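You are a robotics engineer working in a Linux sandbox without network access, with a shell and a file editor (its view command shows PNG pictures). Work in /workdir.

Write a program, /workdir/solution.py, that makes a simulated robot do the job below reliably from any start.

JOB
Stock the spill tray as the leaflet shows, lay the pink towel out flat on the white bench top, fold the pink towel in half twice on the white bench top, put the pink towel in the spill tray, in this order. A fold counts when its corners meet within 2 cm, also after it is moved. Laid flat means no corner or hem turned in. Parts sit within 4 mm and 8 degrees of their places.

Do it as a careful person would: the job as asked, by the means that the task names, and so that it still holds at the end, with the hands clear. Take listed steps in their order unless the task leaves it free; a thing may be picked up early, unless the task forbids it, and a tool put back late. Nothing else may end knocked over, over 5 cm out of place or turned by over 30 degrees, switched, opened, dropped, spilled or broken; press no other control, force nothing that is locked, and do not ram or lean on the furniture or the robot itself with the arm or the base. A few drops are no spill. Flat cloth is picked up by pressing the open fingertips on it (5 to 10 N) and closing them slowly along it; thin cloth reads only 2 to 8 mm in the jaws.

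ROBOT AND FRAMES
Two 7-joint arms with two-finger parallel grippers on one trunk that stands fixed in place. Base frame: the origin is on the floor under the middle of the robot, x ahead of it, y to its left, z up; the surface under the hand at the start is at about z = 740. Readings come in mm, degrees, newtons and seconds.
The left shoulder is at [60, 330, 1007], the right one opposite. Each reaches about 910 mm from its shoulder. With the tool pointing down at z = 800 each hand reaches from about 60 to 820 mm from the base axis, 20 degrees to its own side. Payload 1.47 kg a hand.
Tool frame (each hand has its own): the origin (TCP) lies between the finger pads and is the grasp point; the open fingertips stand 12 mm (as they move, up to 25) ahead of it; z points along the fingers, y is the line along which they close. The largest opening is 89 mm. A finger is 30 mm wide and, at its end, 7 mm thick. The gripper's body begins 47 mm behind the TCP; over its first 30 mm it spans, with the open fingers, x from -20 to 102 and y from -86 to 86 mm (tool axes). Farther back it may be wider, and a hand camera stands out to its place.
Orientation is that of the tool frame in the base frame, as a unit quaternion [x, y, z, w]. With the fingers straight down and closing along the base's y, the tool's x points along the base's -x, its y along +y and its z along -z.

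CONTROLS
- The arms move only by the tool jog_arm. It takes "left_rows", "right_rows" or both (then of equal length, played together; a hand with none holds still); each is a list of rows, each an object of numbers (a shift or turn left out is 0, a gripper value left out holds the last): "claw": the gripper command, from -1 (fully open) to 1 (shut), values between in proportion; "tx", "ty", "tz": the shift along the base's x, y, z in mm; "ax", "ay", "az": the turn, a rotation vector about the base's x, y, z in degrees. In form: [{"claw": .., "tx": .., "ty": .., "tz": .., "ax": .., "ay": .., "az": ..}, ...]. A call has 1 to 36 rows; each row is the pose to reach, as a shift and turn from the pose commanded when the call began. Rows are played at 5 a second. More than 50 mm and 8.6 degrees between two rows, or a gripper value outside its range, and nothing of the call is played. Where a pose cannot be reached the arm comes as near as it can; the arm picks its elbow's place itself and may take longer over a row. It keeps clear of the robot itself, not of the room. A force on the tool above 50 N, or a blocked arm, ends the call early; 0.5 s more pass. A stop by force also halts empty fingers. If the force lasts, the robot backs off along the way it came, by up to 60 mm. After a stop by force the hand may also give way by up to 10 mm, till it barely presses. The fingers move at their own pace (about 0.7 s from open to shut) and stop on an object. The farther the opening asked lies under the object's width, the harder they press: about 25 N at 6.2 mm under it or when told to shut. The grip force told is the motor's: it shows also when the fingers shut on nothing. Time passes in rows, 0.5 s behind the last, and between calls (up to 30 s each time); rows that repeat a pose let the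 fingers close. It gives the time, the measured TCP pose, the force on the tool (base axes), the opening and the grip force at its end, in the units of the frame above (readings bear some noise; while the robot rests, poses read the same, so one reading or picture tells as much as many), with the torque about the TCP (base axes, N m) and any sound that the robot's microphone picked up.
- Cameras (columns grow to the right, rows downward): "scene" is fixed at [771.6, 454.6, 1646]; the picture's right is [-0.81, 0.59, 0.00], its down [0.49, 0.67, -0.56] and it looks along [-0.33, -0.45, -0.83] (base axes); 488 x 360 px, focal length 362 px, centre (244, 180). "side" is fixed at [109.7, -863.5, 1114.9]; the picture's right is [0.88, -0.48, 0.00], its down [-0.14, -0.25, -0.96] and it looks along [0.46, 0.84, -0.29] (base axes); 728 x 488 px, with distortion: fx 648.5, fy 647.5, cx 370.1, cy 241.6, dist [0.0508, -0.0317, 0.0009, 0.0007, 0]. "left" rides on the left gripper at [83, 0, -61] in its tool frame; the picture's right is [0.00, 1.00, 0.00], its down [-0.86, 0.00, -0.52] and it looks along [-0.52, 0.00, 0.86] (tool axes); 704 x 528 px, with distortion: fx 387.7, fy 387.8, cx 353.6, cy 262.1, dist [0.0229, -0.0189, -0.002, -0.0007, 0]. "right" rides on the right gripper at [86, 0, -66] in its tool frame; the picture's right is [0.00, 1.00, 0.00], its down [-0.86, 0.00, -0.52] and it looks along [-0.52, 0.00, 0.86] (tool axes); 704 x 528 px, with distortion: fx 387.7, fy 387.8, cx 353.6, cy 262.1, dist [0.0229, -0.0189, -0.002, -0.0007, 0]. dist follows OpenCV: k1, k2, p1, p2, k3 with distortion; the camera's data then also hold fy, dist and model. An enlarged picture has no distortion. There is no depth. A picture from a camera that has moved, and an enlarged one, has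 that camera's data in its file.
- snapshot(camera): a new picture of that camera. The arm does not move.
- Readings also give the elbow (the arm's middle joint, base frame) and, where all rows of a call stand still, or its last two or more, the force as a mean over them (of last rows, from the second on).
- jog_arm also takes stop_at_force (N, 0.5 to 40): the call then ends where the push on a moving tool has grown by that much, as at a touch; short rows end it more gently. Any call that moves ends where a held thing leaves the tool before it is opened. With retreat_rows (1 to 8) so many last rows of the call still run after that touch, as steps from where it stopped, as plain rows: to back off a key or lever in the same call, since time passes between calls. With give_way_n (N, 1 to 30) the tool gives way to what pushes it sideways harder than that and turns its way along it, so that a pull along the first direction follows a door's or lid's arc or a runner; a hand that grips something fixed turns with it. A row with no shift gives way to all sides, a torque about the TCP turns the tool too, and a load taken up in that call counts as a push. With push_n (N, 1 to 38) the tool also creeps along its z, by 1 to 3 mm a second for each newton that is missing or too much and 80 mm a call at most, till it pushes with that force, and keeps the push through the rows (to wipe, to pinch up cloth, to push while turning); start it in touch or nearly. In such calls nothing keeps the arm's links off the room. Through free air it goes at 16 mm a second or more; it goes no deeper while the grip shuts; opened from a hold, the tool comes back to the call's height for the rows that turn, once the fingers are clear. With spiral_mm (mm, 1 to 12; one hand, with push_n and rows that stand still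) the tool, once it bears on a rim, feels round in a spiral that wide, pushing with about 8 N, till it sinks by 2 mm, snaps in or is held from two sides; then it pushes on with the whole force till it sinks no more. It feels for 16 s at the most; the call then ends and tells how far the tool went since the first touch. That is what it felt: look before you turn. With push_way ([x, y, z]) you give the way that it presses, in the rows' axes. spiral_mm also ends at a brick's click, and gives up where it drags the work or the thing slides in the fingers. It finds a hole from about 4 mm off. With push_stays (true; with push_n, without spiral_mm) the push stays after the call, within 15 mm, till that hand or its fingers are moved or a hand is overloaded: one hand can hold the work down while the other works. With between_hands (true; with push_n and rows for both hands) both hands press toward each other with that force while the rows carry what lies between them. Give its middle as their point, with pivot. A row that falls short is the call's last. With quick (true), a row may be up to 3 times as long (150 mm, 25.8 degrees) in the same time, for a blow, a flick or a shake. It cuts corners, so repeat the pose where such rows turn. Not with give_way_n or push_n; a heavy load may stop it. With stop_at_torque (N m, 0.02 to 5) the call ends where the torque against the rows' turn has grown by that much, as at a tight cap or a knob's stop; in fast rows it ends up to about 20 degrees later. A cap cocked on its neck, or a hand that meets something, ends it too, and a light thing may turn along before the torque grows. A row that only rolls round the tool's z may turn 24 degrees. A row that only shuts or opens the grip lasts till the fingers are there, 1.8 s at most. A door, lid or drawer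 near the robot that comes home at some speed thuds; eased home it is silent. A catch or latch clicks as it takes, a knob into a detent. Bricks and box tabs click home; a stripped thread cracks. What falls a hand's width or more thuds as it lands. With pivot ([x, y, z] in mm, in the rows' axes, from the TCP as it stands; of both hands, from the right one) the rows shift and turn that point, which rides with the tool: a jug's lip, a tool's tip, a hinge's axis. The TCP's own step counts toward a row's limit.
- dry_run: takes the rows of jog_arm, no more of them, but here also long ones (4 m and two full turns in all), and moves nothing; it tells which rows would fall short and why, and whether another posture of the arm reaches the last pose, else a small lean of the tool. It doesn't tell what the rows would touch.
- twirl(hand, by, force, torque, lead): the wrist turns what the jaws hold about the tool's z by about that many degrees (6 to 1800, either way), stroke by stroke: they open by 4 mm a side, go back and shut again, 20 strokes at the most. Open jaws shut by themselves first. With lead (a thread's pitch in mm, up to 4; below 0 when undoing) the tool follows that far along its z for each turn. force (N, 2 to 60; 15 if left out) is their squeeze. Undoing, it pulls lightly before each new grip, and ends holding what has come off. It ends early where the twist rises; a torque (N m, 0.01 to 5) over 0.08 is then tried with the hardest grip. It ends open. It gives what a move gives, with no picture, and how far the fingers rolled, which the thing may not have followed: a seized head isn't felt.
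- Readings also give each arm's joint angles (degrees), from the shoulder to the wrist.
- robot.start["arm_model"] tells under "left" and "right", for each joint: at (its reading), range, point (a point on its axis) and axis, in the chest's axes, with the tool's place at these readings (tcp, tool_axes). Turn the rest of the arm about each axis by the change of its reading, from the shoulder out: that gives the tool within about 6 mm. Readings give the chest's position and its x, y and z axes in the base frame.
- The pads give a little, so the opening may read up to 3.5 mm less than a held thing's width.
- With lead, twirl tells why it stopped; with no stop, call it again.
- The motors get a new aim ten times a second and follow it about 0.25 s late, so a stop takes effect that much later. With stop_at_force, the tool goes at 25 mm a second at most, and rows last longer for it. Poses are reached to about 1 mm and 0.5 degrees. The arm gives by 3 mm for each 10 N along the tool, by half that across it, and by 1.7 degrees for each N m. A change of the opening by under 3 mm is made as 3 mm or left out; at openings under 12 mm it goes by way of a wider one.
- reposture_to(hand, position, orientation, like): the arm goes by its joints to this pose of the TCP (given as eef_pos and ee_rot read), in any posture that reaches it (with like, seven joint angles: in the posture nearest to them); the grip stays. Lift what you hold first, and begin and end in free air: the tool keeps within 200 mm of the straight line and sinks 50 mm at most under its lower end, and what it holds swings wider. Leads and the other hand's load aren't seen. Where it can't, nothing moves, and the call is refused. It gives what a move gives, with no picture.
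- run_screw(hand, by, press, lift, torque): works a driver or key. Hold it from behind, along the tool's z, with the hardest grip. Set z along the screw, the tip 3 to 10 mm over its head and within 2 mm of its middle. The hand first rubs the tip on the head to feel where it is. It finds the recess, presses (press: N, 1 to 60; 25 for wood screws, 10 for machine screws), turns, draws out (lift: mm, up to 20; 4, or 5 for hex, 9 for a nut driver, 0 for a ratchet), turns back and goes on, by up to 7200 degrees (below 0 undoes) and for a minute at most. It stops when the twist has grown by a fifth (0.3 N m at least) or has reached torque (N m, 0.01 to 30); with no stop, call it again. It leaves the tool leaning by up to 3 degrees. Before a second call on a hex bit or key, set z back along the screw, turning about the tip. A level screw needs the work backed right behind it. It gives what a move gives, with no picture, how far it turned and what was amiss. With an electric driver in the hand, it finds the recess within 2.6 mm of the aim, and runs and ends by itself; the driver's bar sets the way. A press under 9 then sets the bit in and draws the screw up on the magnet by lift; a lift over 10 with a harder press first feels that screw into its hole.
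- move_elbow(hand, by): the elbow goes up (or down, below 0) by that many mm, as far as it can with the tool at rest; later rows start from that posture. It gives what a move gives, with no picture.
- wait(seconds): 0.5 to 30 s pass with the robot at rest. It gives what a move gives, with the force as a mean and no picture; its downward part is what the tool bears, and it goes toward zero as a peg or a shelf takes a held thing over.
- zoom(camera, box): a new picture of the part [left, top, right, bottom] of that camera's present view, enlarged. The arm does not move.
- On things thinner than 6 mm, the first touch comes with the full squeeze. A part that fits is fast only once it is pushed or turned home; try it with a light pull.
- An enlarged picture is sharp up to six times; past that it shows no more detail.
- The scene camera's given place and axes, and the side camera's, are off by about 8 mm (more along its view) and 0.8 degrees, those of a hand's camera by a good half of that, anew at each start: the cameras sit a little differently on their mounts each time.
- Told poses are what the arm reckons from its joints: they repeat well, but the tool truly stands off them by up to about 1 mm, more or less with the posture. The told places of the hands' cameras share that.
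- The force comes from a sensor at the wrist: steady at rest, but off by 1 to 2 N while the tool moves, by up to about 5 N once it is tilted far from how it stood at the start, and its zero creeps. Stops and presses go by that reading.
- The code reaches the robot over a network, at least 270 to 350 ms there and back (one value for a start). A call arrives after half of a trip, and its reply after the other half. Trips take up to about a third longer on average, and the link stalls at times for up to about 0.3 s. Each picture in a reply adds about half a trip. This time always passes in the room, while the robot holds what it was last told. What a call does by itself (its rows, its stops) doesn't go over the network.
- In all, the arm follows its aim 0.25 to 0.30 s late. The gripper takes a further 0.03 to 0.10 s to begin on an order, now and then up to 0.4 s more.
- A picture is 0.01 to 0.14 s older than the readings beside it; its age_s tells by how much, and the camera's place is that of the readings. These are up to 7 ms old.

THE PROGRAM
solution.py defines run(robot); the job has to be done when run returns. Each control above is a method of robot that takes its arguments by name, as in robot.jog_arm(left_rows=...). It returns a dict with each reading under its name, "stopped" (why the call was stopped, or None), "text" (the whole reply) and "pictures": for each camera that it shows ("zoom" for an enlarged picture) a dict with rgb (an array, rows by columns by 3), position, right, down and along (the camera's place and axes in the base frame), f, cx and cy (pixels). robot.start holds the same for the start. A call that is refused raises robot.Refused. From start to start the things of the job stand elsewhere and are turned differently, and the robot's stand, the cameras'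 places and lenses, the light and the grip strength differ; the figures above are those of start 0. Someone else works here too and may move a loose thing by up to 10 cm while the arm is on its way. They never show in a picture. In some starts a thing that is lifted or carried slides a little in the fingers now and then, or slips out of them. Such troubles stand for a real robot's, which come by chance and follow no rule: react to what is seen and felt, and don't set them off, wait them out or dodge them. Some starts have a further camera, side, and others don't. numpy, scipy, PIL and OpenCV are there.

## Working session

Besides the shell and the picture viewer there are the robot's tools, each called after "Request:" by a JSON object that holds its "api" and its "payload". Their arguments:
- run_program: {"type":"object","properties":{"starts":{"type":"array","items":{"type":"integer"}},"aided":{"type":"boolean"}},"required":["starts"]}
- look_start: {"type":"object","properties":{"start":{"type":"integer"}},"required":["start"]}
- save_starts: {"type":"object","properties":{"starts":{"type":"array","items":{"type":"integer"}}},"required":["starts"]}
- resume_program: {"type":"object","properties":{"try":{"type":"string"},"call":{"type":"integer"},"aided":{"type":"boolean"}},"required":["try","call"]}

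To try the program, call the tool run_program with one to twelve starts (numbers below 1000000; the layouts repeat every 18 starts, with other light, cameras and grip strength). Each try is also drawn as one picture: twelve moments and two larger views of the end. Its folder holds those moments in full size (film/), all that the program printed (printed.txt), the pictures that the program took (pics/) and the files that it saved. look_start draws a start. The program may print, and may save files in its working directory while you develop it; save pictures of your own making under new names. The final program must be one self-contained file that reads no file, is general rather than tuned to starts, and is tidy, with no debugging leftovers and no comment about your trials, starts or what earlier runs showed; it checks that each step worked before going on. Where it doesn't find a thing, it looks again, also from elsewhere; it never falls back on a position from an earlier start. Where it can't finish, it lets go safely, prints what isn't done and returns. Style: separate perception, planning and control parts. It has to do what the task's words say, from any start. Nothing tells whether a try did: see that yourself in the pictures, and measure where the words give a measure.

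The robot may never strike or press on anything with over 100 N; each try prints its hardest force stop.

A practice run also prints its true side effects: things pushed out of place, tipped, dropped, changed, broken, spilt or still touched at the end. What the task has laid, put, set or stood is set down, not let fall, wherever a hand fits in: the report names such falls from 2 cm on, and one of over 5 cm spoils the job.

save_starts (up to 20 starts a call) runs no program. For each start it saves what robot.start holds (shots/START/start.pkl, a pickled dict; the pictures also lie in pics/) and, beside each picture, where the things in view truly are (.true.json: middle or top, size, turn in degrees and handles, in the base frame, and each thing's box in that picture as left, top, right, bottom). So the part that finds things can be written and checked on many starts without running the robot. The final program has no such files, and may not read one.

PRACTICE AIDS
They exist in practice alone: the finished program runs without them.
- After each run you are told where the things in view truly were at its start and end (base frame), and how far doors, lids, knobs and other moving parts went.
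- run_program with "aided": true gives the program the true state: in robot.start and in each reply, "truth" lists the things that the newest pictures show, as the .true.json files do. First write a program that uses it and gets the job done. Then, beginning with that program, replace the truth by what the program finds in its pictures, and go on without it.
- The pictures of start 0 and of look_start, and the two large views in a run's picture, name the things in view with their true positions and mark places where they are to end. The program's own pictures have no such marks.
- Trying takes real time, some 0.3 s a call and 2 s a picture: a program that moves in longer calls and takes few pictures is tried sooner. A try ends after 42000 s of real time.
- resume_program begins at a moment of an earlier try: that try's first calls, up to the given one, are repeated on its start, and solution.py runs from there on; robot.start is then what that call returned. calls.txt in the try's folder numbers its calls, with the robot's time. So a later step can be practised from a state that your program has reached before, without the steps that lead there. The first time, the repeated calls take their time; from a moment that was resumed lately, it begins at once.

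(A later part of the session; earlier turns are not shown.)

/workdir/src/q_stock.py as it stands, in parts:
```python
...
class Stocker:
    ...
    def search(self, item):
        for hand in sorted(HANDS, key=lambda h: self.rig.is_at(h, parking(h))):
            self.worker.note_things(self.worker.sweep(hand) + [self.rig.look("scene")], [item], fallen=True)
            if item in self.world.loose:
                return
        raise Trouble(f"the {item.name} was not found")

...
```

```bash
cd /workdir && cat src/m_control.py src/p_bench.py src/q_stock.py
```

```text
# ======================================================================================
# Control
# ======================================================================================

FULL_OPENING = 89.0
ROWS_PER_SECOND = 5.0
ROWS_PER_CALL = 36
TURN_PER_ROW = 8.0
TURN_PER_CALL = 140.0
FELL_SHORT = "the arm fell short"


def claw_for(opening):
    return float(np.clip(1 - 2 * opening / FULL_OPENING, -1, 1))


class Rig:
    """The robot's arms, grippers and cameras, in terms of poses and views."""

    def __init__(self, robot):
        self.robot = robot
        self.reading = robot.start
        self.mounts = {hand: np.zeros(6) for hand in HANDS}
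        self.whites = {}

    def call(self, control, **arguments):
        reply = getattr(self.robot, control)(**arguments)
        if "left_eef_pos" in reply:
            self.reading = reply
        return reply

    def pose(self, hand):
        pos = np.array(self.reading[f"{hand}_eef_pos"], float)
        axes = Rotation.from_quat(self.reading[f"{hand}_ee_rot"]).as_matrix()
        forearm = bearing(pos - self.reading[f"{hand}_elbow"])
        wound = forearm + SIDE[hand] * (self.reading[f"{hand}_joint angles"][6] + 180.0)
        return Pose.from_axes(pos, axes, wound)

    def opening(self, hand):
        return self.reading[f"{hand}_opening"]

    def is_gripping(self, hand):
        return self.reading[f"{hand}_gripper_force"] > 5 and self.opening(hand) > 1

    def force(self, hand):
        return np.array(self.reading.get(f"{hand}_mean force", self.reading[f"{hand}_ft_force"]), float)

    def look(self, camera):
        picture = self.call("snapshot", camera=camera)["pictures"][camera]
        white = self.whites.setdefault(camera, white_of(picture["rgb"]))
        if camera in HANDS:
            return View(picture, white, self.mounts[camera], self.pose(camera), self.opening(camera))
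        return View(picture, white)

    def look_closely(self, hand, point, half):
        """An enlarged picture of what lies within so far of a point, or None if that is out of view."""
        view = self.look(hand)
        pixel, reach = view.project(point), half / view.pixel_size(point)
        if not view.shows(pixel, reach / 2):
            return None
        box = np.clip(np.append(pixel - reach, pixel + reach), 0, view.rgb.shape[1::-1] * 2)
        picture = self.call("zoom", camera=hand, box=[int(edge) for edge in box])["pictures"]["zoom"]
        return View(picture, view.white, view.mount, view.hand_pose, view.opening)

    @staticmethod
    def row(start, pose, opening=None):
        turn = np.degrees(Rotation.from_matrix(pose.axes @ start.axes.T).as_rotvec())
        row = dict(zip(("tx", "ty", "tz", "ax", "ay", "az"), map(float, np.append(pose.pos - start.pos, turn))))
        if opening is not None:
            row["claw"] = claw_for(opening)
        return row

    def follow(self, paths, speed=220.0, openings=None, **options):
        """Take one or both hands through their waypoints, in step. Returns why it stopped early, or None."""
        openings = openings or {}
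        last = {hand: self.pose(hand) for hand in paths}
        steps = []
        for waypoints in zip(*paths.values()):
            goal = dict(zip(paths, waypoints))
            count = max(rows_between(last[hand], goal[hand], speed) for hand in paths)
            steps += [{h: last[h].toward(goal[h], (k + 1) / count) for h in paths} for k in range(count)]
            last = goal
        while steps:
            start = {hand: self.pose(hand) for hand in paths}
            count = 1
            while count < min(len(steps), ROWS_PER_CALL) and all(
                    turn_between(start[h], steps[count][h]) < TURN_PER_CALL for h in paths):
                count += 1
            rows = {f"{h}_rows": [self.row(start[h], step[h], openings.get(h)) for step in steps[:count]]
                    for h in paths}
            stopped = self.call("jog_arm", **rows, **options)["stopped"]
            if stopped:
                return stopped
            if not all(self.is_at(hand, steps[count - 1][hand], 12.0) for hand in paths):
                return FELL_SHORT
            steps = steps[count:]
        return None

    def move(self, hand, *waypoints, opening=None, **options):
        return self.follow({hand: waypoints}, openings={hand: opening}, **options)

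    def play(self, paths, openings, repeat=1):
        """Go through poses that lie close together, each with its own opening and for so many rows."""
        self.call("jog_arm", **{f"{hand}_rows": [self.row(self.pose(hand), pose, opening)
                                                 for pose, opening in zip(poses, openings) for _ in range(repeat)]
                                for hand, poses in paths.items()})

    def settle(self, hand, pose, tolerance=0.4):
        """Go the last little way to a pose."""
        for _ in range(2):
            if norm(self.pose(hand).pos - pose.pos) > tolerance:
                self.move(hand, pose, pose)

    def is_at(self, hand, pose, tolerance=6.0):
        now = self.pose(hand)
        return norm(now.pos - pose.pos) < tolerance and turn_between(now, pose) < 4

    def grip(self, openings):
        self.call("jog_arm", **{f"{hand}_rows": [{"claw": claw_for(opening)}] * 2 for hand, opening in openings.items()})

    def open_slowly(self, hands, opening):
        self.call("jog_arm", **{f"{hand}_rows": [{"claw": claw_for(step)} for step in np.linspace(
            min(self.opening(hand) + 10, opening), opening, 5)] for hand in hands})

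    def press(self, hands, openings, push, drifts=None):
        """Keep these hands pushing along their fingers while they go through the openings.
        A hand's drift is its level shift for each millimetre that it has opened."""
        def row(hand, opening):
            shift = max(opening - self.opening(hand), 0.0) * drifts[hand] if drifts else np.zeros(2)
            return {"claw": claw_for(opening), "tx": float(shift[0]), "ty": float(shift[1])}

        self.call("jog_arm", push_n=push, **{f"{hand}_rows": [row(hand, step) for step in openings] for hand in hands})

    def hold_down(self, hand, push):
        """Press along the fingers, and keep pressing till the hand is moved."""
        self.call("jog_arm", push_n=push, push_stays=True, **{f"{hand}_rows": [{"tz": 0.0}] * 10})

    def reposture(self, hand, pose, elbow_out=False):
        """Go by the joints, into the posture with the elbow up and the forearm untwisted; or with the elbow a little
        to the side, from where the arm can stretch across the bench without the shoulder coming to its stop."""
        outward = bearing(pose.pos - SHOULDER[hand])
        like = np.array([-SIDE[hand] * outward, -15, 0, 110, 0, 85, SIDE[hand] * (pose.yaw - outward) - 180])
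        if elbow_out:
            like += [-75, 35, 80, 0, -20, 0, 15]
        try:
            self.call("reposture_to", hand=hand, position=[float(v) for v in pose.pos], like=[float(v) for v in like],
                      orientation=[float(v) for v in Rotation.from_matrix(pose.axes).as_quat()])
        except self.robot.Refused:
            self.move(hand, pose)


def rows_between(first, second, speed):
    turns = Rotation.from_matrix([first.toward(second, share).axes for share in np.linspace(0, 1, 13)])
    fastest = 12 * np.degrees((turns[1:] * turns[:-1].inv()).magnitude().max())
    return int(np.ceil(max(norm(second.pos - first.pos) * ROWS_PER_SECOND / speed, fastest / TURN_PER_ROW, 1.0)))


# ======================================================================================
# The job: getting about and looking round
# ======================================================================================

def parking(hand):
    return Pose(np.array([340.0, 480.0 * SIDE[hand], HIGH_Z]), 200.0 * SIDE[hand])


class Worker:
    """Joins the rig and what is known of the bench."""

    def __init__(self, robot):
        self.rig = Rig(robot)
        self.world = World()

    def go(self, hand, goal, opening=None, load=None, but=()):
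        """Take a hand to a pose, clear of all that is known. Returns why it stopped early, or None."""
        self.park(OTHER[hand])
        if load is None and self.rig.pose(hand).pos[2] > HIGH_Z - 10:
            self.swing_over(hand, goal)
        for last_try in (False, True):
            waypoints = route(hand, self.rig.pose(hand), goal, self.world, max(opening or 0.0, self.rig.opening(hand)),
                              load, but)
            stopped = self.rig.move(hand, *waypoints, opening=opening, speed=220.0 if load is None else 110.0)
            if stopped != FELL_SHORT or last_try:
                return stopped
            self.swing_over(hand, goal)

    def swing_over(self, hand, goal, elbow_out=False):
        """Come to high above a pose, in the arm's easiest posture."""
        self.rise(hand)
        self.rig.reposture(hand, drawn_in(hand, goal.at_z(max(HIGH_Z, goal.pos[2]))), elbow_out)

    def rise(self, hand):
        pose = self.rig.pose(hand)
        if pose.pos[2] < HIGH_Z - 10:
            self.rig.move(hand, drawn_in(hand, pose.at_z(min(pose.pos[2] + 100, HIGH_Z))),
                          drawn_in(hand, pose.at_z(HIGH_Z)))

    def park(self, hand):
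        if not self.rig.is_at(hand, parking(hand)):
            self.rise(hand)
            self.rig.reposture(hand, parking(hand))

    def look_from_above(self, hand, pose):
        self.park(OTHER[hand])
        self.rise(hand)
        if self.rig.is_at(hand, parking(hand)) or self.rig.move(hand, pose, opening=FULL_OPENING):
            self.rig.reposture(hand, pose)
        if self.rig.opening(hand) < FULL_OPENING - 5:
            self.rig.grip({hand: FULL_OPENING})
        return self.rig.look(hand)

    def find_tray(self):
        """The tray's rough place, seen from above; the scene camera tells where to look first."""
        hint = self.world.tray or spot_tray(self.rig.look("scene"))
        spots = ([hint.xy] if hint else []) + [np.array([480.0, y]) for y in (-300.0, -30.0, -560.0)]
        for _ in range(7):
            xy = spots.pop(0) if spots else np.array([480.0, -300.0])
            middle = at_height(xy, TRAY_TOP)
            view = self.look_from_above("right", viewing("right", middle, 430, middle_yaw("right", middle), slant=25))
            tray = spot_tray(view)
            if tray is not None and norm(tray.xy - xy) < 50:
                return fit_tray([view], tray, hiding=replace(self.world, tray=tray).stocked_solids())[0]
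            if tray is not None:
                spots.insert(0, tray.xy)
        raise Trouble("the tray was not found")

    def calibrate_right(self):
        """See the tray from all round with the right hand, which gives its place and the camera's mount."""
        for _ in range(3):
            tray = self.find_tray()
            middle = at_height(tray.xy, TRAY_TOP)
            views = [self.look_from_above("right", viewing("right", middle, height,
                                                           middle_yaw("right", middle) + turn, aside, slant))
                     for turn, height, aside, slant in ((-125, 420, 110, 20), (-45, 350, -90, 18),
                                                        (45, 430, -120, 24), (125, 350, 90, 18))]
            places = [place for place in (spot_tray(view, tray) for view in views) if place is not None]
            if len(places) < 3:
                continue
            rough = Place(np.median([p.xy for p in places], 0),
                          tray.yaw + np.median([wrap(p.yaw - tray.yaw) for p in places]))
            tray, mount, share = fit_tray(views, rough, free_mount=True)
            if share > 0.5:
                self.world.tray, self.rig.mounts["right"] = tray, mount
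                return views
        raise Trouble("the tray could not be measured")

    def calibrate_left(self):
        """The left camera's mount, from the tray's known place."""
        middle = at_height(self.world.tray.xy, TRAY_TOP)
        views = [self.look_from_above("left", aiming("left", middle + shift, middle, twist, slant))
                 for shift, twist, slant in (([-30, 260, 330], 22, 20), ([-90, 170, 290], -22, 20))]
        rough = spot_tray(views[-1], self.world.tray)
        if rough is not None and norm(rough.xy - self.world.tray.xy) < 22:
            _, mount, share = fit_tray(views, self.world.tray, place_doubt=0.0, free_mount=True)
            if share > 0.45:
                self.rig.mounts["left"] = mount
                return views
        return None

    def survey(self):
        """Calibrate the hand cameras and find everything on the bench."""
        for hand in HANDS:
            self.park(hand)
        for _ in range(3):
            views = self.calibrate_right()
            more = self.calibrate_left()
            if more:
                break
        else:
            raise Trouble("the left camera could not be calibrated")
        views += more + self.sweep("left") + [self.rig.look("scene")]
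        self.world.leaflet = spot_leaflet(views, self.world.tray)
        self.world.front_x = spot_front_edge(views[:-1], self.world.tray)
        if self.world.leaflet is None or self.world.front_x is None:
            raise Trouble("the leaflet or the bench's edge was not found")
        self.note_things(views)

    def sweep(self, hand):
        """Pictures of a hand's half of the bench."""
        views = []
        for y in (170.0, 460.0):
            pos = np.array([540.0, SIDE[hand] * y, 1130.0])
            views.append(self.look_from_above(hand, drawn_in(hand, Pose(pos, SIDE[hand] * 270.0))))
        return views

    def note_things(self, views, items=KIT, fallen=False):
        """Take the towel and these items to be where most of the pictures agree that they are."""
        world = self.world
        cloths = [cloth for cloth in map(spot_cloth, views) if cloth is not None and cloth.is_whole]
        if cloths:
            world.towel = hull_of(cloths[0].outline)
        for item in items:
            votes = [(score ** 3 * (1.0 if view.hand_pose else 0.5), index, frame) for index, view in enumerate(views)
                     for score, frame in spot_item(view, item, world.levels_at, fallen)[:3] if score > 0.55]
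            support = [weight + sum({i: w for w, i, f in reversed(votes) if norm(f.pos - frame.pos) < 40}.values())
                       for weight, _, frame in votes]
            if votes:
                world.loose[item] = votes[int(np.argmax(support))][2]


# ======================================================================================
# The job: stocking the tray
# ======================================================================================

PECKS = 2.3 * np.array([(0, 0), (1, 0), (-1, 0), (0, 1), (0, -1), (1, 1), (-1, -1), (1, -1), (-1, 1), (2, 0), (-2, 0)])


class Stocker:
    def __init__(self, worker):
        self.worker, self.rig, self.world = worker, worker.rig, worker.world

    def stock(self, item):
        """Seat an item in its pocket; if it cannot be taken for that as it is, first set it where it can."""
        for _ in range(14):
            if item in self.world.stocked:
                return
            if item not in self.world.loose:
                self.search(item)
            direct = grasps(self.world, "right", item, self.world.loose[item], for_pocket=True)
            if not direct:
                if not self.shift(item):
                    self.make_room(item)
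                continue
            grasp = self.take(item, direct[0], True)
            if grasp is not None:
                self.seat(item, grasp)
        raise Trouble(f"the {item.name} is not in its pocket")

    def shift(self, item):
        """Have either hand set the item down in a better place. False if neither can get at it."""
        options = [grasp for hand in HANDS for grasp in grasps(self.world, hand, item, self.world.loose[item])]
        grasp = self.take(item, min(options, key=lambda option: option.cost), False) if options else None
        if grasp is not None:
            self.relay(item, grasp)
        return bool(options)

    def make_room(self, item):
        """Set aside a neighbour of an item that no hand can get at; failing that, draw a lying one into the open.
        It is then looked for again."""
        loose = self.world.loose
        distances = {other: norm(frame.pos - loose[item].pos) for other, frame in loose.items() if other != item}
        if not any(self.shift(other) for other in sorted(distances, key=distances.get) if distances[other] < 130):
            frame = loose.pop(item)
            plan = None if frame.is_upright else dragging(self.world, item, frame)
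            if plan:
                self.drag(*plan)

    def drag(self, hand, pose, shift):
        self.worker.go(hand, pose.shifted(60 * UP), 0.0)
        if self.rig.move(hand, pose.shifted(-14 * UP), stop_at_force=3, speed=25):
            self.rig.move(hand, self.rig.pose(hand).shifted(shift), speed=25)
        self.rig.move(hand, self.rig.pose(hand).shifted(90 * UP), speed=80)

    def search(self, item):
        for hand in sorted(HANDS, key=lambda h: self.rig.is_at(h, parking(h))):
            self.worker.note_things(self.worker.sweep(hand) + [self.rig.look("scene")], [item], fallen=True)
            if item in self.world.loose:
                return
        raise Trouble(f"the {item.name} was not found")

    def measure(self, hand, item):
        """Look at an item from where the hand is and note it as stocked, loose or lost. Returns a loose one's pose."""
        view = self.rig.look(hand)
        self.world.loose.pop(item, None)
        self.follow_others(view)
        if is_seated(view, item, self.world.pocket(item)):
            self.world.stocked.append(item)
            return None
        for score, frame in spot_item(view, item, self.world.levels_at, fallen=True)[:3]:
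            share = score - 0.05
            if frame.is_upright:
                frame, share = fit_top(view, item, frame)
            if score > 0.55 and share > 0.5:
                self.world.loose[item] = frame
                return frame
        return None

    def follow_others(self, view):
        """Note where loose items that the picture shows clearly have been moved to."""
        for item, before in self.world.loose.items():
            for score, frame in spot_item(view, item, self.world.levels_at, fallen=True)[:1]:
                if score > 0.8 and 12 < norm(item_middle(item, frame) - item_middle(item, before)) < 130:
                    self.world.loose[item] = frame

    def take(self, item, grasp, for_pocket):
        """Look, close in and grip. Returns the grasp as made, or None if the item was not as expected."""
        hand, expected = grasp.hand, self.world.loose[item]
        self.worker.go(hand, grasp.backed_off(LOOK_BACK), FULL_OPENING)
        frame = self.measure(hand, item)
        if frame is None or norm(frame.pos - expected.pos) > 20:
            return None
        options = [option for option in grasps(self.world, hand, item, frame, for_pocket)
                   if turn_between(option.pose, grasp.pose) < 25]
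        if not options:
            return None
        grasp = min(options, key=lambda option: turn_between(option.pose, grasp.pose))
        self.rig.move(hand, grasp.backed_off(LOOK_BACK), grasp.backed_off(item.height - item.grip_height + 36.0))
        again = self.measure(hand, item)
        if again is not None and norm(item_middle(item, again) - item_middle(item, frame)) < 7:
            if not self.rig.move(hand, grasp.pose, opening=grasp.opening, stop_at_force=7):
                self.rig.settle(hand, grasp.pose)
                self.rig.grip({hand: grasp.width + 6})
                self.rig.grip({hand: grasp.width - 7})
                if self.holds(grasp):
                    return grasp
            self.rig.grip({hand: grasp.opening})
        self.rig.move(hand, grasp.backed_off(LOOK_BACK))
        return None

    def holds(self, grasp):
        return abs(self.rig.opening(grasp.hand) - grasp.width + 0.5) < 3.5

    def carry(self, item, grasp, goal):
        """Take the held item to a pose. If it is lost on the way, rise and look for it."""
        self.worker.go(grasp.hand, goal, load=grasp.held.to_base(item_solid(item)), but=[item])
        return self.still_holds(item, grasp)

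    def still_holds(self, item, grasp):
        if self.holds(grasp):
            return True
        pose = self.rig.pose(grasp.hand)
        self.rig.move(grasp.hand, drawn_in(grasp.hand, pose.shifted(60 * UP)), opening=grasp.opening)
        self.worker.look_from_above(grasp.hand, viewing(grasp.hand, at_height(pose.pos, BENCH_Z), 400, pose.yaw))
        self.measure(grasp.hand, item)
        return False

    def as_held(self, item, grasp):
        """The grasp as it now is, seen by the hand's camera."""
        return replace(grasp, pose=self.rig.pose(grasp.hand),
                       held=spot_in_hand(self.rig.look(grasp.hand), item, grasp.held))

    def relay(self, item, grasp):
        """Set the held item down where the right hand can take it better."""
        hand = grasp.hand
        goal = relay_pose(self.world, item, grasp)
        if not self.carry(item, grasp, goal.shifted(50 * UP)):
            return
        self.rig.move(hand, goal.shifted(-12 * UP), stop_at_force=3, speed=25)
        if self.still_holds(item, grasp):
            self.rig.grip({hand: grasp.opening})
            grasp = replace(grasp, pose=self.rig.pose(hand))
            frame = grasp.pose.carrying(grasp.held)
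            self.world.loose[item] = resting(item, item_middle(item, frame)[:2], frame.axes)
            self.rig.move(hand, grasp.backed_off(LOOK_BACK))

    def check_tray(self, item, grasp):
        """Refine the tray's place from a picture past the held item. False if the tray is no longer there."""
        view = self.rig.look("right")
        hiding = self.world.stocked_solids() + [view.hand_pose.carrying(grasp.held).to_base(item_solid(item))]
        tray = refine_tray(view, self.world.tray, hiding)
        self.world.tray = tray or self.world.tray
        return tray is not None

    def bring_to_pocket(self, item, grasp):
        """Bring the held item over its pocket, along the rack's free part. Returns the grasp as it then is, or None."""
        over = pocket_pose(self.world, item).shifted((TRAY_TOP - TRAY_FLOOR + 50) * UP)
        if not self.carry(item, grasp, over.shifted(35 * heading(self.world.tray.yaw))):
            return None
        if not self.check_tray(item, grasp):
            self.relay(item, replace(grasp, pose=self.rig.pose("right")))
            self.world.tray = self.worker.find_tray()
            return None
        self.rig.move("right", pocket_pose(self.world, item).at_z(over.pos[2]), speed=60)
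        return self.as_held(item, grasp) if self.still_holds(item, grasp) else None

    def seat(self, item, grasp):
        """Put the held item in its pocket and look at it there; if it will not go in, set it down again."""
        now = self.bring_to_pocket(item, grasp)
        if now is None:
            return
        swung = now.held.axes[:, 2] @ grasp.held.axes[:, 2] < 0.999
        if swung or not self.insert(item, grasp):
            if self.still_holds(item, now):
                self.relay(item, replace(now, pose=self.rig.pose("right")))
            return
        self.rig.grip({"right": grasp.width + 16})
        self.rig.move("right", self.rig.pose("right").at_z(TRAY_FLOOR + item.grip_height + LOOK_BACK + 15))
        self.rig.grip({"right": FULL_OPENING})
        self.measure("right", item)

    def insert(self, item, grasp):
        """Lower the item till it bears; while that is on the pocket's rim, lift it and try beside. False if in vain."""
        seated = pocket_pose(self.world, item)
        over = z = self.rig.pose("right").pos[2]
        for offset in PECKS:
            goal = seated.shifted(turn2(self.world.tray.yaw) @ offset)
            self.rig.move("right", self.rig.pose("right").at_z(z), goal.at_z(z), goal.at_z(z), speed=40)
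            self.rig.move("right", goal.shifted(-6 * UP), stop_at_force=4, speed=25)
            pose = self.rig.pose("right")
            if not self.holds(grasp):
                return True
            if pose.pos[2] < goal.pos[2] + 12 or pose.carrying(self.as_held(item, grasp).held).pos[2] < TRAY_FLOOR + 14:
                return True
            z = pose.pos[2] + 6
        self.rig.move("right", self.rig.pose("right").at_z(over))
        return False
```

```bash
cd /workdir && cat dev/x_spy.py dev/x_towel.py dev/x_var.py dev/x_loop.py; cat dev/sq.py; nproc; ls runs | tail -15
```

```text
import pickle, time, traceback
np.set_printoptions(suppress=True, linewidth=200, precision=1)
class Spy:
    """Development wrapper: keeps the truth and the pictures."""
    def __init__(self, robot):
        self._r=robot; self.start=robot.start; self.Refused=robot.Refused; self.T={}; self.n=0; self.data=[]; self.reading=robot.start; self.rig=None; self.real={}; self.t0=time.time()
        self._note(robot.start)
    def _note(self,r):
        for t in r.get('truth',[]):
            if 'centre' in t: self.T[t['name']]=t
    def __getattr__(self,name):
        def f(**k):
            t0=time.time(); r=getattr(self._r,name)(**k); self.n+=1; self._note(r); self.real[name]=self.real.get(name,0)+time.time()-t0
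            if 'left_eef_pos' in r: self.reading=r
            if r.get('stopped'): print('  [%d] stopped: %s'%(self.n,r['stopped'][:90]))
            for c,p in r.get('pictures',{}).items():
                cam=k.get('camera',c)
                self.data.append(dict(tag=str(self.n),cam=cam,pic=p,truth=r.get('truth',[]),white=None if self.rig is None else self.rig.whites.get(cam),mount=None if self.rig is None or cam not in HANDS else self.rig.mounts[cam].copy(),reading={a:b for a,b in self.reading.items() if a not in('pictures','truth','text')}))
            return r
        return f
    def dump(self): print('REAL',round(time.time()-self.t0),{k:round(v) for k,v in self.real.items()},len(self.data),'pics'); pickle.dump(self.data,open('data.pkl','wb'))
    def err(self,name,place,period=360):
        t=self.T.get(name)
        return None if t is None or place is None else '%s %.1f z%d tilt%d'%((place.xy-t['centre'][:2]).round(1),wrap(place.yaw-t['yaw'],period),t['foot_top_z'][0],t['tilt'])
    def ferr(self,item,f):
        t=self.T.get(item.name)
        return None if t is None or f is None else '%s %.1f %s | z%d tilt%d'%((item_middle(item,f)-t['centre']).round(1),0 if item.is_round else wrap(f.yaw-t['yaw'],90),'up' if f.is_upright else 'LYING %d'%f.yaw,t['foot_top_z'][0],t['tilt'])
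def trace(spy,obj,name,show=lambda r,*a,**k:r):
    f=getattr(obj,name) if not isinstance(obj,dict) else obj[name]
    def g(*a,**k):
        r=f(*a,**k); print('  [%d t%d] %s'%(spy.n,spy.reading['time'],name),show(r,*a,**k)); return r
    if isinstance(obj,dict): obj[name]=g
    else: setattr(obj,name,g)
def trace_stock(spy,w,st):
    def inh(it):
        t=spy.T.get(it.name); return t and ((w.rig.pose('right').to_local(t['centre'])-[0,0,it.grip_height-it.height/2]).round(1),t['tilt'])
    trace(spy,st,'measure',lambda r,h,it:(h,it.name[:8],spy.ferr(it,r)))
    trace(spy,st,'search',lambda r,it:spy.ferr(it,w.world.loose.get(it)))
    trace(spy,st,'take',lambda r,it,g,fp:(g.hand,r is not None,'lean',round(norm(g.pose.lean)),fp))
    trace(spy,st,'relay',lambda r,it,g:spy.ferr(it,w.world.loose.get(it)))
    trace(spy,st,'as_held',lambda r,it,g:((r.held.pos-g.held.pos).round(1),'true',inh(it)))
    trace(spy,st,'insert',lambda r,it,g:(r,(w.rig.pose('right').pos-pocket_pose(w.world,it).pos).round(1)))
    trace(spy,st.seat.__func__.__globals__,'refine_tray',lambda r,*a:spy.err('spill tray',r))
    trace(spy,st.seat.__func__.__globals__,'fit_tray',lambda r,*a,**k:round(float(r[2]),2))
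    trace(spy,st,'make_room')
    f=w.rig.follow
    def follow(paths,*a,**k):
        r=f(paths,*a,**k)
        if r==FELL_SHORT: print('  [%d] FELL SHORT'%spy.n,{h:(w.rig.pose(h).pos.round(),p[-1].pos.round(),round(p[-1].yaw),w.rig.reading[h+'_joint angles']) for h,p in paths.items()},[b for a,b in w.rig.reading.items() if 'reach' in a])
        return r
    w.rig.follow=follow
def do_stock(spy,w):
    st=Stocker(w); trace_stock(spy,w,st)
    w.survey()
    print('mounts',{h:w.rig.mounts[h].round(2).tolist() for h in HANDS},'tray',spy.err('spill tray',w.world.tray),'leaf',spy.err('leaflet',w.world.leaflet),w.world.front_x,w.rig.reading['time'])
    for it,p in w.world.loose.items(): print('  ',it.name,spy.ferr(it,p))
    for it in KIT:
        st.stock(it); print('STOCKED',it.name,spy.ferr(it,w.world.pocket(it)),w.rig.reading['time'],spy.n)
    print('STATE',[[*map(float,p.xy.round(1)),round(float(p.yaw),1)] for p in (w.world.tray,w.world.leaflet)]+[w.world.front_x,[w.rig.mounts[h].round(2).tolist() for h in HANDS],[[round(float(x),3) for x in w.rig.whites[h]] for h in HANDS]])
def corners(spy): return np.array(spy.T['pink towel']['own_corners']) if 'pink towel' in spy.T else np.zeros((4,3))
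def tinfo(spy):
    t=spy.T.get('pink towel')
    if not t: return ''
    c=corners(spy); d=np.linalg.norm(c[:,None,:2]-c[None,:,:2],axis=2)
    return 'open %.2f top %d z%s d01,12,23,30,02,13 %s'%(t['lies_open'],t['top_z'],(c[:,2]-743).astype(int).tolist(),[int(d[a,b]) for a,b in((0,1),(1,2),(2,3),(3,0),(0,2),(1,3))])
def rel(spy,way):
    """folded once: top corner minus bottom corner (out, along +y), near -y first; twice: L2..L4 minus L1 (out, toward the loose edge)"""
    c=corners(spy); A=np.array([way,across(way)]).T
    if np.ptp(c[:,:2]@A,axis=0).max()<120:
        order=ORDER or list(np.argsort(c[:,2])); c=c[order]; A[:,1]*=np.sign((c[:,:2].mean(0)-spy.T['pink towel']['centre'][:2])@A[:,1])
        d=np.linalg.norm(c[:,None,:2]-c[None,:,:2],axis=2).max()
        return ' REL %s z%s max %d'%(((c[1:,:2]-c[0,:2])@A).round().astype(int).tolist(),(c[:,2]-c[0,2]).astype(int).tolist(),d)
    A[:,1]*=np.sign(A[1,1]); i=np.argsort(c[:,1]); r=[sorted(i[k:k+2],key=lambda j:BOTTOM.index(j) if BOTTOM else c[j,2]) for k in(0,2)]
    ORDER[:]=[r[1][0],r[1][1],r[0][1],r[0][0]]
    return ' REL %s'%np.array([(c[b,:2]-c[a,:2])@A for a,b in r]).round().astype(int).tolist()
ORDER=[]; BOTTOM=[]
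def which(spy,xy):
    d=np.linalg.norm(corners(spy)[:,:2]-xy[:2],axis=1); return '%d@%d'%(d.argmin(),d.min())
def trace_towel(spy,w,f):
    H=f.hands; G=f.finish.__func__.__globals__
    inwell=lambda r:outside_by(w.world.well,r.middle)[0]<0
    def obs(r,folds=0,*a):
        if folds==0: BOTTOM[:]=list(np.argsort(-corners(spy)[:,0]))
        c=r.corners(); sides=np.linalg.norm(np.roll(c,-1,0)-c,axis=1)
        return 'f%d cover %.2f mid %s ang %d sides %s mis %s dbt %s | %s'%(folds,r.cover,r.middle.astype(int),wrap(bearing(c[1]-c[0])-90,180),sides.round().astype(int),np.array(r.misfit(TOWEL_SHAPES[folds][0])).round().astype(int),np.sort([t.doubt for t in r.tips()])[:4].max(initial=0).round(1),tinfo(spy)[:18 if folds else 999]+(rel(spy,-f.fold_faces)+(' well %.0f %s'%(outside_by(w.world.well,r.outline).max(),(w.world.tray.to_local(r.middle)-WELL_CENTRE).round()) if inwell(r) else '') if folds else ''))
    trace(spy,H,'observe',obs)
    g=H.take
    def take(cloth,poses,pinch):
        tags={h:which(spy,p.pos) for h,p in poses.items()}; print('[%d] AIM'%spy.n,[p.pos[:2].round().tolist() for p in poses.values()])
        try: r=g(cloth,poses,pinch)
        except Mishap: print('  [%d] take FAILED'%spy.n,tags,{h:w.rig.pose(h).pos.round() for h in poses}); raise
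        print('  [%d] take'%spy.n,tags,{h[0]:(r[h].astype(int).tolist(),w.rig.opening(h)) for h in poses}); return r
    H.take=take
    p0=w.rig.press
    def press(hands,*a):
        p0(hands,*a)
        if min(w.rig.opening(h) for h in hands)<3 or len(hands)==1: print('  [%d] press'%spy.n,{h[0]:(w.rig.opening(h),w.rig.pose(h).pos[2],w.rig.force(h)[2]) for h in hands})
    w.rig.press=press
    trace(spy,H,'stretch',lambda r,room,hold,span:('span',round(r),'side',hold.side))
    pl=w.rig.play
    def play(paths,ops,**k):
        pl(paths,ops,**k)
        if ops[-1]==0: print('  [%d] scoop'%spy.n,{h[0]:(w.rig.opening(h),round(w.rig.force(h)[2],1)) for h in paths})
    w.rig.play=play
    trace(spy,H,'let_go',lambda r,*a:'')
    trace(spy,f,'shake_out',lambda r,*a:''); trace(spy,f,'recover',lambda r,*a:'')
    c0=H.carry
    def carry(paths,*a):
        try: c0(paths,*a)
        except Mishap: print('  [%d] carry LOST'%spy.n,{h[0]:(w.rig.opening(h),w.rig.pose(h).pos.round(),p[-1].pos.round()) for h,p in paths.items()}); raise
    H.carry=carry
def do_towel(spy,w,more=lambda *a:0):
    f=Folder(w); trace_towel(spy,w,f); G=f.finish.__func__.__globals__; G['MOST_GOES']=15
    more(spy,w,f); p0=f.put_in_tray
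    def put(*a):
        r=p0(*a)
        if r: f.spread=lambda *a:1/0
        return r
    f.put_in_tray=put
    f.finish(); print('DONE',spy.n,tinfo(spy))
def snap(rig,point,half=110,cams=('side','scene')):
    for cam in cams:
        if cam not in FIXED:
            try: FIXED[cam]=View(rig.robot._r.snapshot(camera=cam)['pictures'][cam],np.ones(3))
            except Exception: FIXED[cam]=None
        v=FIXED[cam]
        if v is None: continue
        px=v.project(np.array(point,float)); r=half/v.pixel_size(point); h,w_=v.rgb.shape[:2]
        box=[max(px[0]-r*1.3,0),max(px[1]-r,0),min(px[0]+r*1.3,w_),min(px[1]+r,h)]
        if box[2]-box[0]>10 and box[3]-box[1]>10: rig.call('zoom',camera=cam,box=[int(b) for b in box]); return
FIXED={}
def closeup(w,hand,point,outward,elev,dist=230,half=55):
    rig=w.rig; point=np.array(point,float)
    eye=point+dist*at_height(outward*np.cos(np.radians(elev)),np.sin(np.radians(elev)))
    lean=max(90-elev-35,0); p=Pose(eye,wound(hand,eye,bearing(-outward)),-lean*outward); p=replace(p,pos=eye-p.axes@CAMERA_IN_TOOL)
    if not can_take(hand,p) or not Room(w.world).fits({hand:[p]},89): print('  cannot view',hand,elev,p.pos.round(),round(p.yaw)); return
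    w.park(OTHER[hand])
    if abs(rig.pose(hand).yaw-p.yaw)>100 or rig.is_at(hand,parking(hand)): w.swing_over(hand,p)
    rig.move(hand,p,opening=89); v=rig.look(hand); px=v.project(point); r=max(half/v.pixel_size(point),44)
    rig.call('zoom',camera=hand,box=[int(b) for b in (px[0]-r*4/3,px[1]-r,px[0]+r*4/3,px[1]+r)])
SECONDS=3000
def vary(G,rng):
    G['ASKEW']=a=float(rng.choice([0,5,10])); high=int(rng.integers(2)); lean=int(rng.choice([38,48]))
    G['TAKE_UP']=((-12,40,12,SHUT),(10,110,10,SHUT),(45,150,10,SHUT),(-60,168,0,SHUT)) if not high else ((-12,40,12,SHUT),(-10,130,10,SHUT),(-120,290,0,SHUT),(-50,225,0,SHUT),(10,170,5,SHUT),(-60,168,0,SHUT))
    G['SCOOP']=((15,60,lean,62),(15,5.3+(lean-38)*0.09,lean,62),(-14,5.3+(lean-38)*0.09,lean,62))
    G['CLAMP']=tuple((-14,5.8+(lean-38)*0.09,lean,o) for o in np.arange(58.0,SHUT-1,-4))
    return dict(askew=a,high=high,lean=lean)
def record(spy,w,f,cloth,kind,elevs):
    for xy in f.loose_corners(cloth):
        way=-f.fold_faces; out=unit(way+across(way)*np.sign((xy-cloth.middle)@across(way))); p=at_height(xy-8*out,742+5*f.folds)
        for el in elevs:
            pl=peering(Room(w.world),p,out,el)
            if pl is None: print('  cannot peer',el); continue
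            hand,pose=pl; w.park(OTHER[hand])
            if norm(w.rig.pose(hand).pos-pose.pos)>150: w.swing_over(hand,pose)
            w.rig.move(hand,pose,opening=89); v=w.rig.look_closely(hand,p,55)
            if v is None: print('  out of view',el)
            else: spy.data[-1].update(kind=kind,el=el,xy=xy,out=out,way=way,order=list(ORDER),outline=cloth.outline,cycle=PAR['n'])
PAR={'n':0}
def cycle(spy,w,f,vary,seconds):
    H=f.hands; G=f.finish.__func__.__globals__; rng=np.random.default_rng(int(abs(w.world.tray.xy[0])*1000))
    def local(sp):
        c=corners(spy)[ORDER]; A=np.array([sp.way,across(sp.way)]).T; return ((c[:,:2]-sp.pos[:2])@A).round().astype(int).tolist()
    trace(spy,H,'follow_end',lambda r,cloth,sp:(r.round().tolist(),local(sp.shifted(r))[:2]))
    while time.time()-spy.t0<seconds:
        cloth=H.observe(f.folds or 0)
        if f.folds: f.notes=[(c,SURE) for c in f.loose_corners(cloth)]
        was=f.folds
        if was==1 and cloth.is_doubled: record(spy,w,f,cloth,'strip',(42,))
        if f.folds is None or not cloth.has_folds(f.folds): f.folds=0 if cloth.has_folds(0) else None
        if was and not f.folds: print('  REJECTED',was)
        if f.folds==2:
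            w.world.tray=w.find_tray(); intray=outside_by(w.world.well,cloth.middle)[0]<0
            record(spy,w,f,cloth,'tray' if intray else 'bench',(62,) if intray else (42,65))
            if intray: f.folds=None
        if f.folds==0: PAR['n']+=1; print('PAR',PAR['n'],vary(G,rng))
        room=Room(w.world)
        try:
            step={0:f.fold_once,1:f.fold_again,2:f.put_in_tray}.get(f.folds)
            if step is None or not step(room,cloth):
                if step: print('  NO PLAN',f.folds)
                f.folds=None; f.spread(room,cloth)
        except (Mishap,spy.Refused) as e: print('  MISHAP',e); f.recover(room)
def run(robot):
    import sys; sys.stdout=open('log.txt','w',buffering=1)
    spy=Spy(robot); w=Worker(spy); spy.rig=w.rig
    try:
        do_stock(spy,w); print('TOWEL from',spy.n); spy.data=[]; f=Folder(w); trace_towel(spy,w,f); cycle(spy,w,f,vary,SECONDS)
    except Exception: traceback.print_exc(file=sys.stdout)
    spy.dump()
"""sq.py runs : one compact line per start of the towel steps"""
import re,sys,glob
for run in [r for a in sys.argv[1:] for r in sorted(glob.glob('/workdir/runs/'+a),key=lambda r:int(r.split('start')[1]))]:
    log=open(run+'/log.txt').read(); out=[]
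    for l in log[log.find('STATE'):].splitlines():
        m=re.search(r'\[(\d+) t\d+\] observe f(\d) cover (\S+).*sides \[(.*?)\] mis \[(.*?)\] dbt (\S+)',l)
        if m:
            rel=re.search(r'REL (.*)',l); c=float(m[3])
            out.append('\n   @%s f%s %s m%s %s'%(m[1],m[2],','.join(m[4].split()),','.join(m[5].split()),rel[1].replace(' ','') if rel else '') if m[2]!='0' else '@%s:%s'%(m[1],m[3][1:] if c<1 else m[3])+('')); continue
        m=re.search(r'take( FAILED)? \{(.*?)\}',l)
        if m: out.append(('FAIL' if m[1] else '')+'['+' '.join(re.findall(r"'(\d@\d+)'",m[2]))+']'); continue
        m=re.search(r"stretch \('span', (\d+), 'side', (\S)",l)
        if m: out.append('s'+m[1]+('-' if m[2]=='-' else '+')); continue
        if l.startswith('PAR'): out.append(re.sub(r"[' ]|\.0\b",'',l.split(' ',2)[2]))
        elif re.match('  (REJECTED|NO PLAN|cannot|out of)',l): out.append(l.strip())
        elif 'follow_end' in l: out.append('fe'+l.split('],',1)[1].replace(' ',''))
        elif 'shake_out' in l: out.append('T')
        elif 'LOST' in l: out.append('LOST'+''.join(re.findall(r"'(\w)': \(0\.",l)))
        elif 'scoop' in l and ' t' in l: out.append('scoop'+l.split('scoop')[1].split(',')[0][2:])
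        elif re.search(r"press \{'\w': \(0\.",l): out.append('miss')
        elif re.search('Error|Trouble|Refused|DONE',l) and not l.startswith('  '): out.append(l[:60] if 'DONE' not in l else 'DONE')
    print(run.split('start')[1]+':',*out)
2
071_start10
072_start10
073_start24
073_start25
073_start26
073_start27
073_start28
073_start29
073_start30
073_start31
073_start32
073_start33
073_start34
073_start35
074_start35
```

```bash
cd /workdir && cat > dev/f1.py <<'EOF'
"""f1.py runs: every first fold with its circumstances"""
import re,sys,glob
for run in [r for a in sys.argv[1:] for r in sorted(glob.glob('/workdir/runs/'+a))]:
    try: L=open(run+'/log.txt').read().splitlines()
    except Exception: continue
    par='';flat='';take=''
    for l in L:
        if l.startswith('PAR'): par=re.sub(r"[' ]|\.0\b",'',l.split(' ',2)[2])[:9]
        m=re.search(r'observe f0 cover (\S+) mid \[(.*?)\] ang (\S+) sides \[(.*?)\] mis \[(.*?)\]',l)
        if m: flat='ang%s s%s'%(m[3],','.join(m[4].split()))
        m=re.search(r"take \{.*?\} (.*)",l)
        if m: take=re.sub(r"[' ]",'',m[1])
        m=re.search(r'\[(\d+) t\d+\] observe f1 .*sides \[(.*?)\].*top (\d+).*REL (.*)',l)
        if m: print(run[14:17]+'/'+run.split('start')[1],m[1],par,flat,take,'->',','.join(m[2].split()),m[3],m[4].replace(' ',''))
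EOF
python dev/f1.py '06[0-9]_*' '07[0-3]_*' | cut -c1-170; grep -h "pink towel" -A30 start0/pics/000_scene.true.json 2>/dev/null | head -5; python - <<'EOF'
import pickle
d=pickle.load(open('/workdir/runs/073_start25/data.pkl','rb'))
for t in d[-1]['truth']:
    if 'towel' in t['name']: print(t)
EOF
```

```text
060/10 19  ang0 s375,273,377,276 {l:([0,0],4.4),r:([-1,-2],6.8)} -> 373,138,370,138 762 [[3,0],[7,-1]]
061/10 19  ang0 s375,273,377,276 {l:([0,0],4.4),r:([0,-1],6.0)} -> 374,136,370,139 760 [[9,3],[5,0]]
061/10 36  ang0 s375,273,377,276 {l:([0,0],4.4),r:([0,-1],6.0)} -> 375,137,376,139 759 [[10,-1],[5,0]]
061/10 53  ang0 s375,273,377,276 {l:([0,0],4.4),r:([0,-1],6.0)} -> 374,136,375,138 759 [[9,-1],[5,0]]
061/10 70  ang0 s375,273,377,276 {l:([0,0],4.4),r:([0,-1],6.0)} -> 372,138,375,139 759 [[8,-2],[4,0]]
062/10 19  ang0 s374,273,376,276 {l:([1,0],6.0),r:([-1,-1],6.8)} -> 374,129,369,138 763 [[-10,-10],[8,-2]]
063/10 19  ang0 s375,273,377,276 {l:([0,0],4.8),r:([0,-1],6.0)} -> 373,136,372,137 755 [[4,5],[4,4]]
064/10 19  ang0 s375,273,377,276 {l:([1,0],6.0),r:([0,-2],6.4)} -> 372,138,372,139 753 [[5,3],[3,1]]
065/10 19  ang0 s375,273,377,276 {l:([0,0],6.4),r:([-1,-2],6.0)} -> 373,138,372,134 760 [[1,-3],[5,-5]]
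066/10 19  ang0 s375,273,377,276 {l:([1,0],6.4),r:([0,-2],4.8)} -> 374,136,375,137 762 [[7,0],[5,0]]
067/10 19  ang0 s375,273,377,276 {l:([1,0],4.4),r:([0,-2],4.8)} -> 374,134,375,138 760 [[7,2],[4,0]]
068/10 19  ang0 s375,273,377,276 {l:([1,0],4.4),r:([0,-2],4.8)} -> 376,134,372,138 761 [[7,0],[5,1]]
069/10 19  ang0 s375,273,377,276 {l:([1,0],4.4),r:([-1,-1],4.8)} -> 378,130,369,138 753 [[-4,7],[5,5]]
070/13 288  ang0 s375,272,378,278 {l:([2,2],6.4),r:([-1,1],7.2)} -> 374,124,392,115 770 [[4,22],[-11,33]]
070/13 475  ang0 s371,273,377,274 {l:([1,2],8.4),r:([1,1],6.4)} -> 369,129,392,119 761 [[18,31],[-1,21]]
070/16 291  ang0 s375,277,375,277 {l:([1,1],6.5),r:([7,-1],6.8)} -> 379,116,401,99 777 [[18,31],[-24,32]]
070/16 432  ang0 s378,279,373,277 {l:([6,2],4.3),r:([-2,-1],5.9)} -> 379,130,369,137 760 [[-1,4],[10,3]]
070/17 467  ang0 s375,273,373,270 {l:([-1,1],6.8),r:([2,1],4.4)} -> 372,131,374,136 758 [[5,13],[-5,15]]
070/18 263  ang0 s376,278,376,274 {l:([1,3],4.8),r:([2,3],7.6)} -> 385,130,371,126 758 [[2,14],[-12,12]]
070/19 266  ang1 s373,276,376,278 {l:([0,1],4.7),r:([1,-1],3.9)} -> 370,135,372,138 758 [[11,14],[6,14]]
070/21 319  ang0 s377,276,373,273 {l:([0,2],6.4),r:([-1,0],7.0)} -> 376,123,393,108 762 [[9,22],[-11,27]]
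070/23 485  ang0 s378,273,376,274 {l:([0,2],6.4),r:([1,-1],4.0)} -> 373,126,378,137 759 [[11,16],[-14,17]]
070/8 249  ang-2 s378,273,374,269 {l:([2,2],6.1),r:([2,0],4.3)} -> 372,136,375,140 758 [[12,11],[3,8]]
071/10 19  ang0 s375,273,377,276 {l:([1,0],4.8),r:([1,-2],6.0)} -> 375,128,370,138 756 [[-1,7],[6,3]]
072/10 19  ang0 s375,273,377,276 {l:([1,0],4.4),r:([0,-1],6.4)} -> 375,124,374,137 765 [[-3,6],[13,2]]
073/25 331 {askew:5, ang-4 s371,275,379,278 {l:([6,-1],8.1),r:([-2,0],6.5)} -> 376,139,367,134 764 [[16,10],[-3,12]]
073/25 483 {askew:10 ang-1 s373,273,376,272 {l:([-1,0],6.5),r:([-1,0],7.3)} -> 387,122,372,123 765 [[11,22],[-11,15]]
073/25 551 {askew:0, ang-84 s378,268,377,281 {l:([1,0],7.5),r:([-1,-1],4.4)} -> 375,138,371,141 757 [[-22,0],[-22,-4]]
073/26 289 {askew:0, ang-89 s379,275,369,282 {l:([0,-1],8.1),r:([0,0],4.5)} -> 376,149,373,139 756 [[20,-2],[27,-3]]
073/26 446 {askew:5, ang0 s377,277,377,276 {l:([0,1],7.5),r:([-1,1],6.9)} -> 387,120,370,130 764 [[12,16],[-5,13]]
073/26 615 {askew:10 ang88 s379,279,377,276 {l:([0,0],4.5),r:([1,0],4.5)} -> 376,137,384,139 756 [[-9,-1],[-11,3]]
073/27 296 {askew:0, ang89 s379,276,374,277 {l:([2,1],4.4),r:([1,-1],4.4)} -> 375,146,372,123 769 [[2,-11],[25,-8]]
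073/28 487 {askew:10 ang-89 s372,273,372,276 {l:([-2,0],5.7),r:([-1,0],7.2)} -> 372,122,384,120 767 [[6,17],[-17,10]]
073/28 631 {askew:5, ang-1 s377,271,374,268 {l:([0,3],7.5),r:([6,-1],7.5)} -> 367,134,373,134 765 [[10,12],[31,25]]
073/29 208 {askew:5, ang85 s373,269,376,280 {l:([2,-5],6.8),r:([3,0],6.0)} -> 371,129,374,122 778 [[-5,12],[13,-33]]
073/29 258 {askew:5, ang3 s375,279,377,277 {l:([5,2],7.2),r:([3,2],4.3)} -> 379,138,377,138 756 [[6,6],[3,3]]
073/29 428 {askew:5, ang89 s379,273,374,280 {l:([2,-7],6.8),r:([1,-1],6.5)} -> 374,120,374,148 762 [[12,20],[-25,18]]
073/29 515 {askew:0, ang0 s377,279,377,276 {l:([0,2],4.3),r:([-1,3],6.0)} -> 364,135,377,148 761 [[12,14],[-27,14]]
073/30 272 {askew:10 ang-89 s377,278,376,277 {l:([-2,0],7.5),r:([0,0],8.1)} -> 378,147,374,122 767 [[2,23],[-29,15]]
073/30 363 {askew:5, ang0 s377,274,378,277 {l:([-1,1],9.6),r:([1,-1],7.2)} -> 386,122,370,125 765 [[11,17],[-14,10]]
073/30 565 {askew:5, ang89 s376,275,375,278 {l:([-1,0],6.8),r:([1,0],7.2)} -> 371,141,377,134 754 [[3,8],[6,4]]
073/31 287 {askew:5, ang-88 s373,272,371,279 {l:([0,0],6.5),r:([0,0],5.9)} -> 356,144,366,140 772 [[-18,-4],[27,26]]
073/32 268 {askew:0, ang89 s379,276,375,277 {l:([-1,-1],6.7),r:([-1,-1],6.3)} -> 376,139,378,138 756 [[-9,0],[8,-4]]
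073/32 447 {askew:10 ang-89 s377,271,373,278 {l:([0,1],7.6),r:([0,-1],7.6)} -> 379,122,375,118 770 [[-5,-13],[-28,-34]]
073/32 519 {askew:10 ang0 s377,276,373,275 {l:([1,2],6.3),r:([0,-1],6.7)} -> 372,124,372,122 765 [[8,14],[46,28]]
073/32 610 {askew:5, ang1 s374,269,377,276 {l:([0,2],6.1),r:([3,-1],6.1)} -> 369,133,369,124 764 [[8,10],[43,32]]
073/33 348 {askew:5, ang-86 s377,278,365,279 {l:([-1,3],4.5),r:([-2,-1],4.5)} -> 376,137,379,137 759 [[8,1],[5,-2]]
073/33 601 {askew:0, ang-89 s380,273,373,275 {l:([-1,-3],4.5),r:([-2,-2],6.4)} -> 375,136,375,136 760 [[-9,-1],[8,-2]]
073/34 388 {askew:0, ang89 s382,278,379,280 {l:([-1,0],4.9),r:([3,0],4.9)} -> 379,139,378,135 767 [[-9,-4],[6,3]]
073/34 534 {askew:5, ang0 s376,276,378,275 {l:([0,3],5.5),r:([1,0],6.7)} -> 365,136,373,135 764 [[-20,-3],[-7,-3]]
{'name': 'pink towel', 'centre': [422.0, 137.0, 752.0], 'corners': [[494.0, 50.0, 751.0], [491.0, 230.0, 755.0], [347.0, 230.0, 744.0], [349.0, 40.0, 760.0]], 'top_z': 779.0, 'own_corners': [[345.0, 214.0, 763.0], [347.0, 230.0, 744.0], [369.0, 226.0, 752.0], [369.0, 231.0, 763.0]], 'lies_open': 0.27}
```

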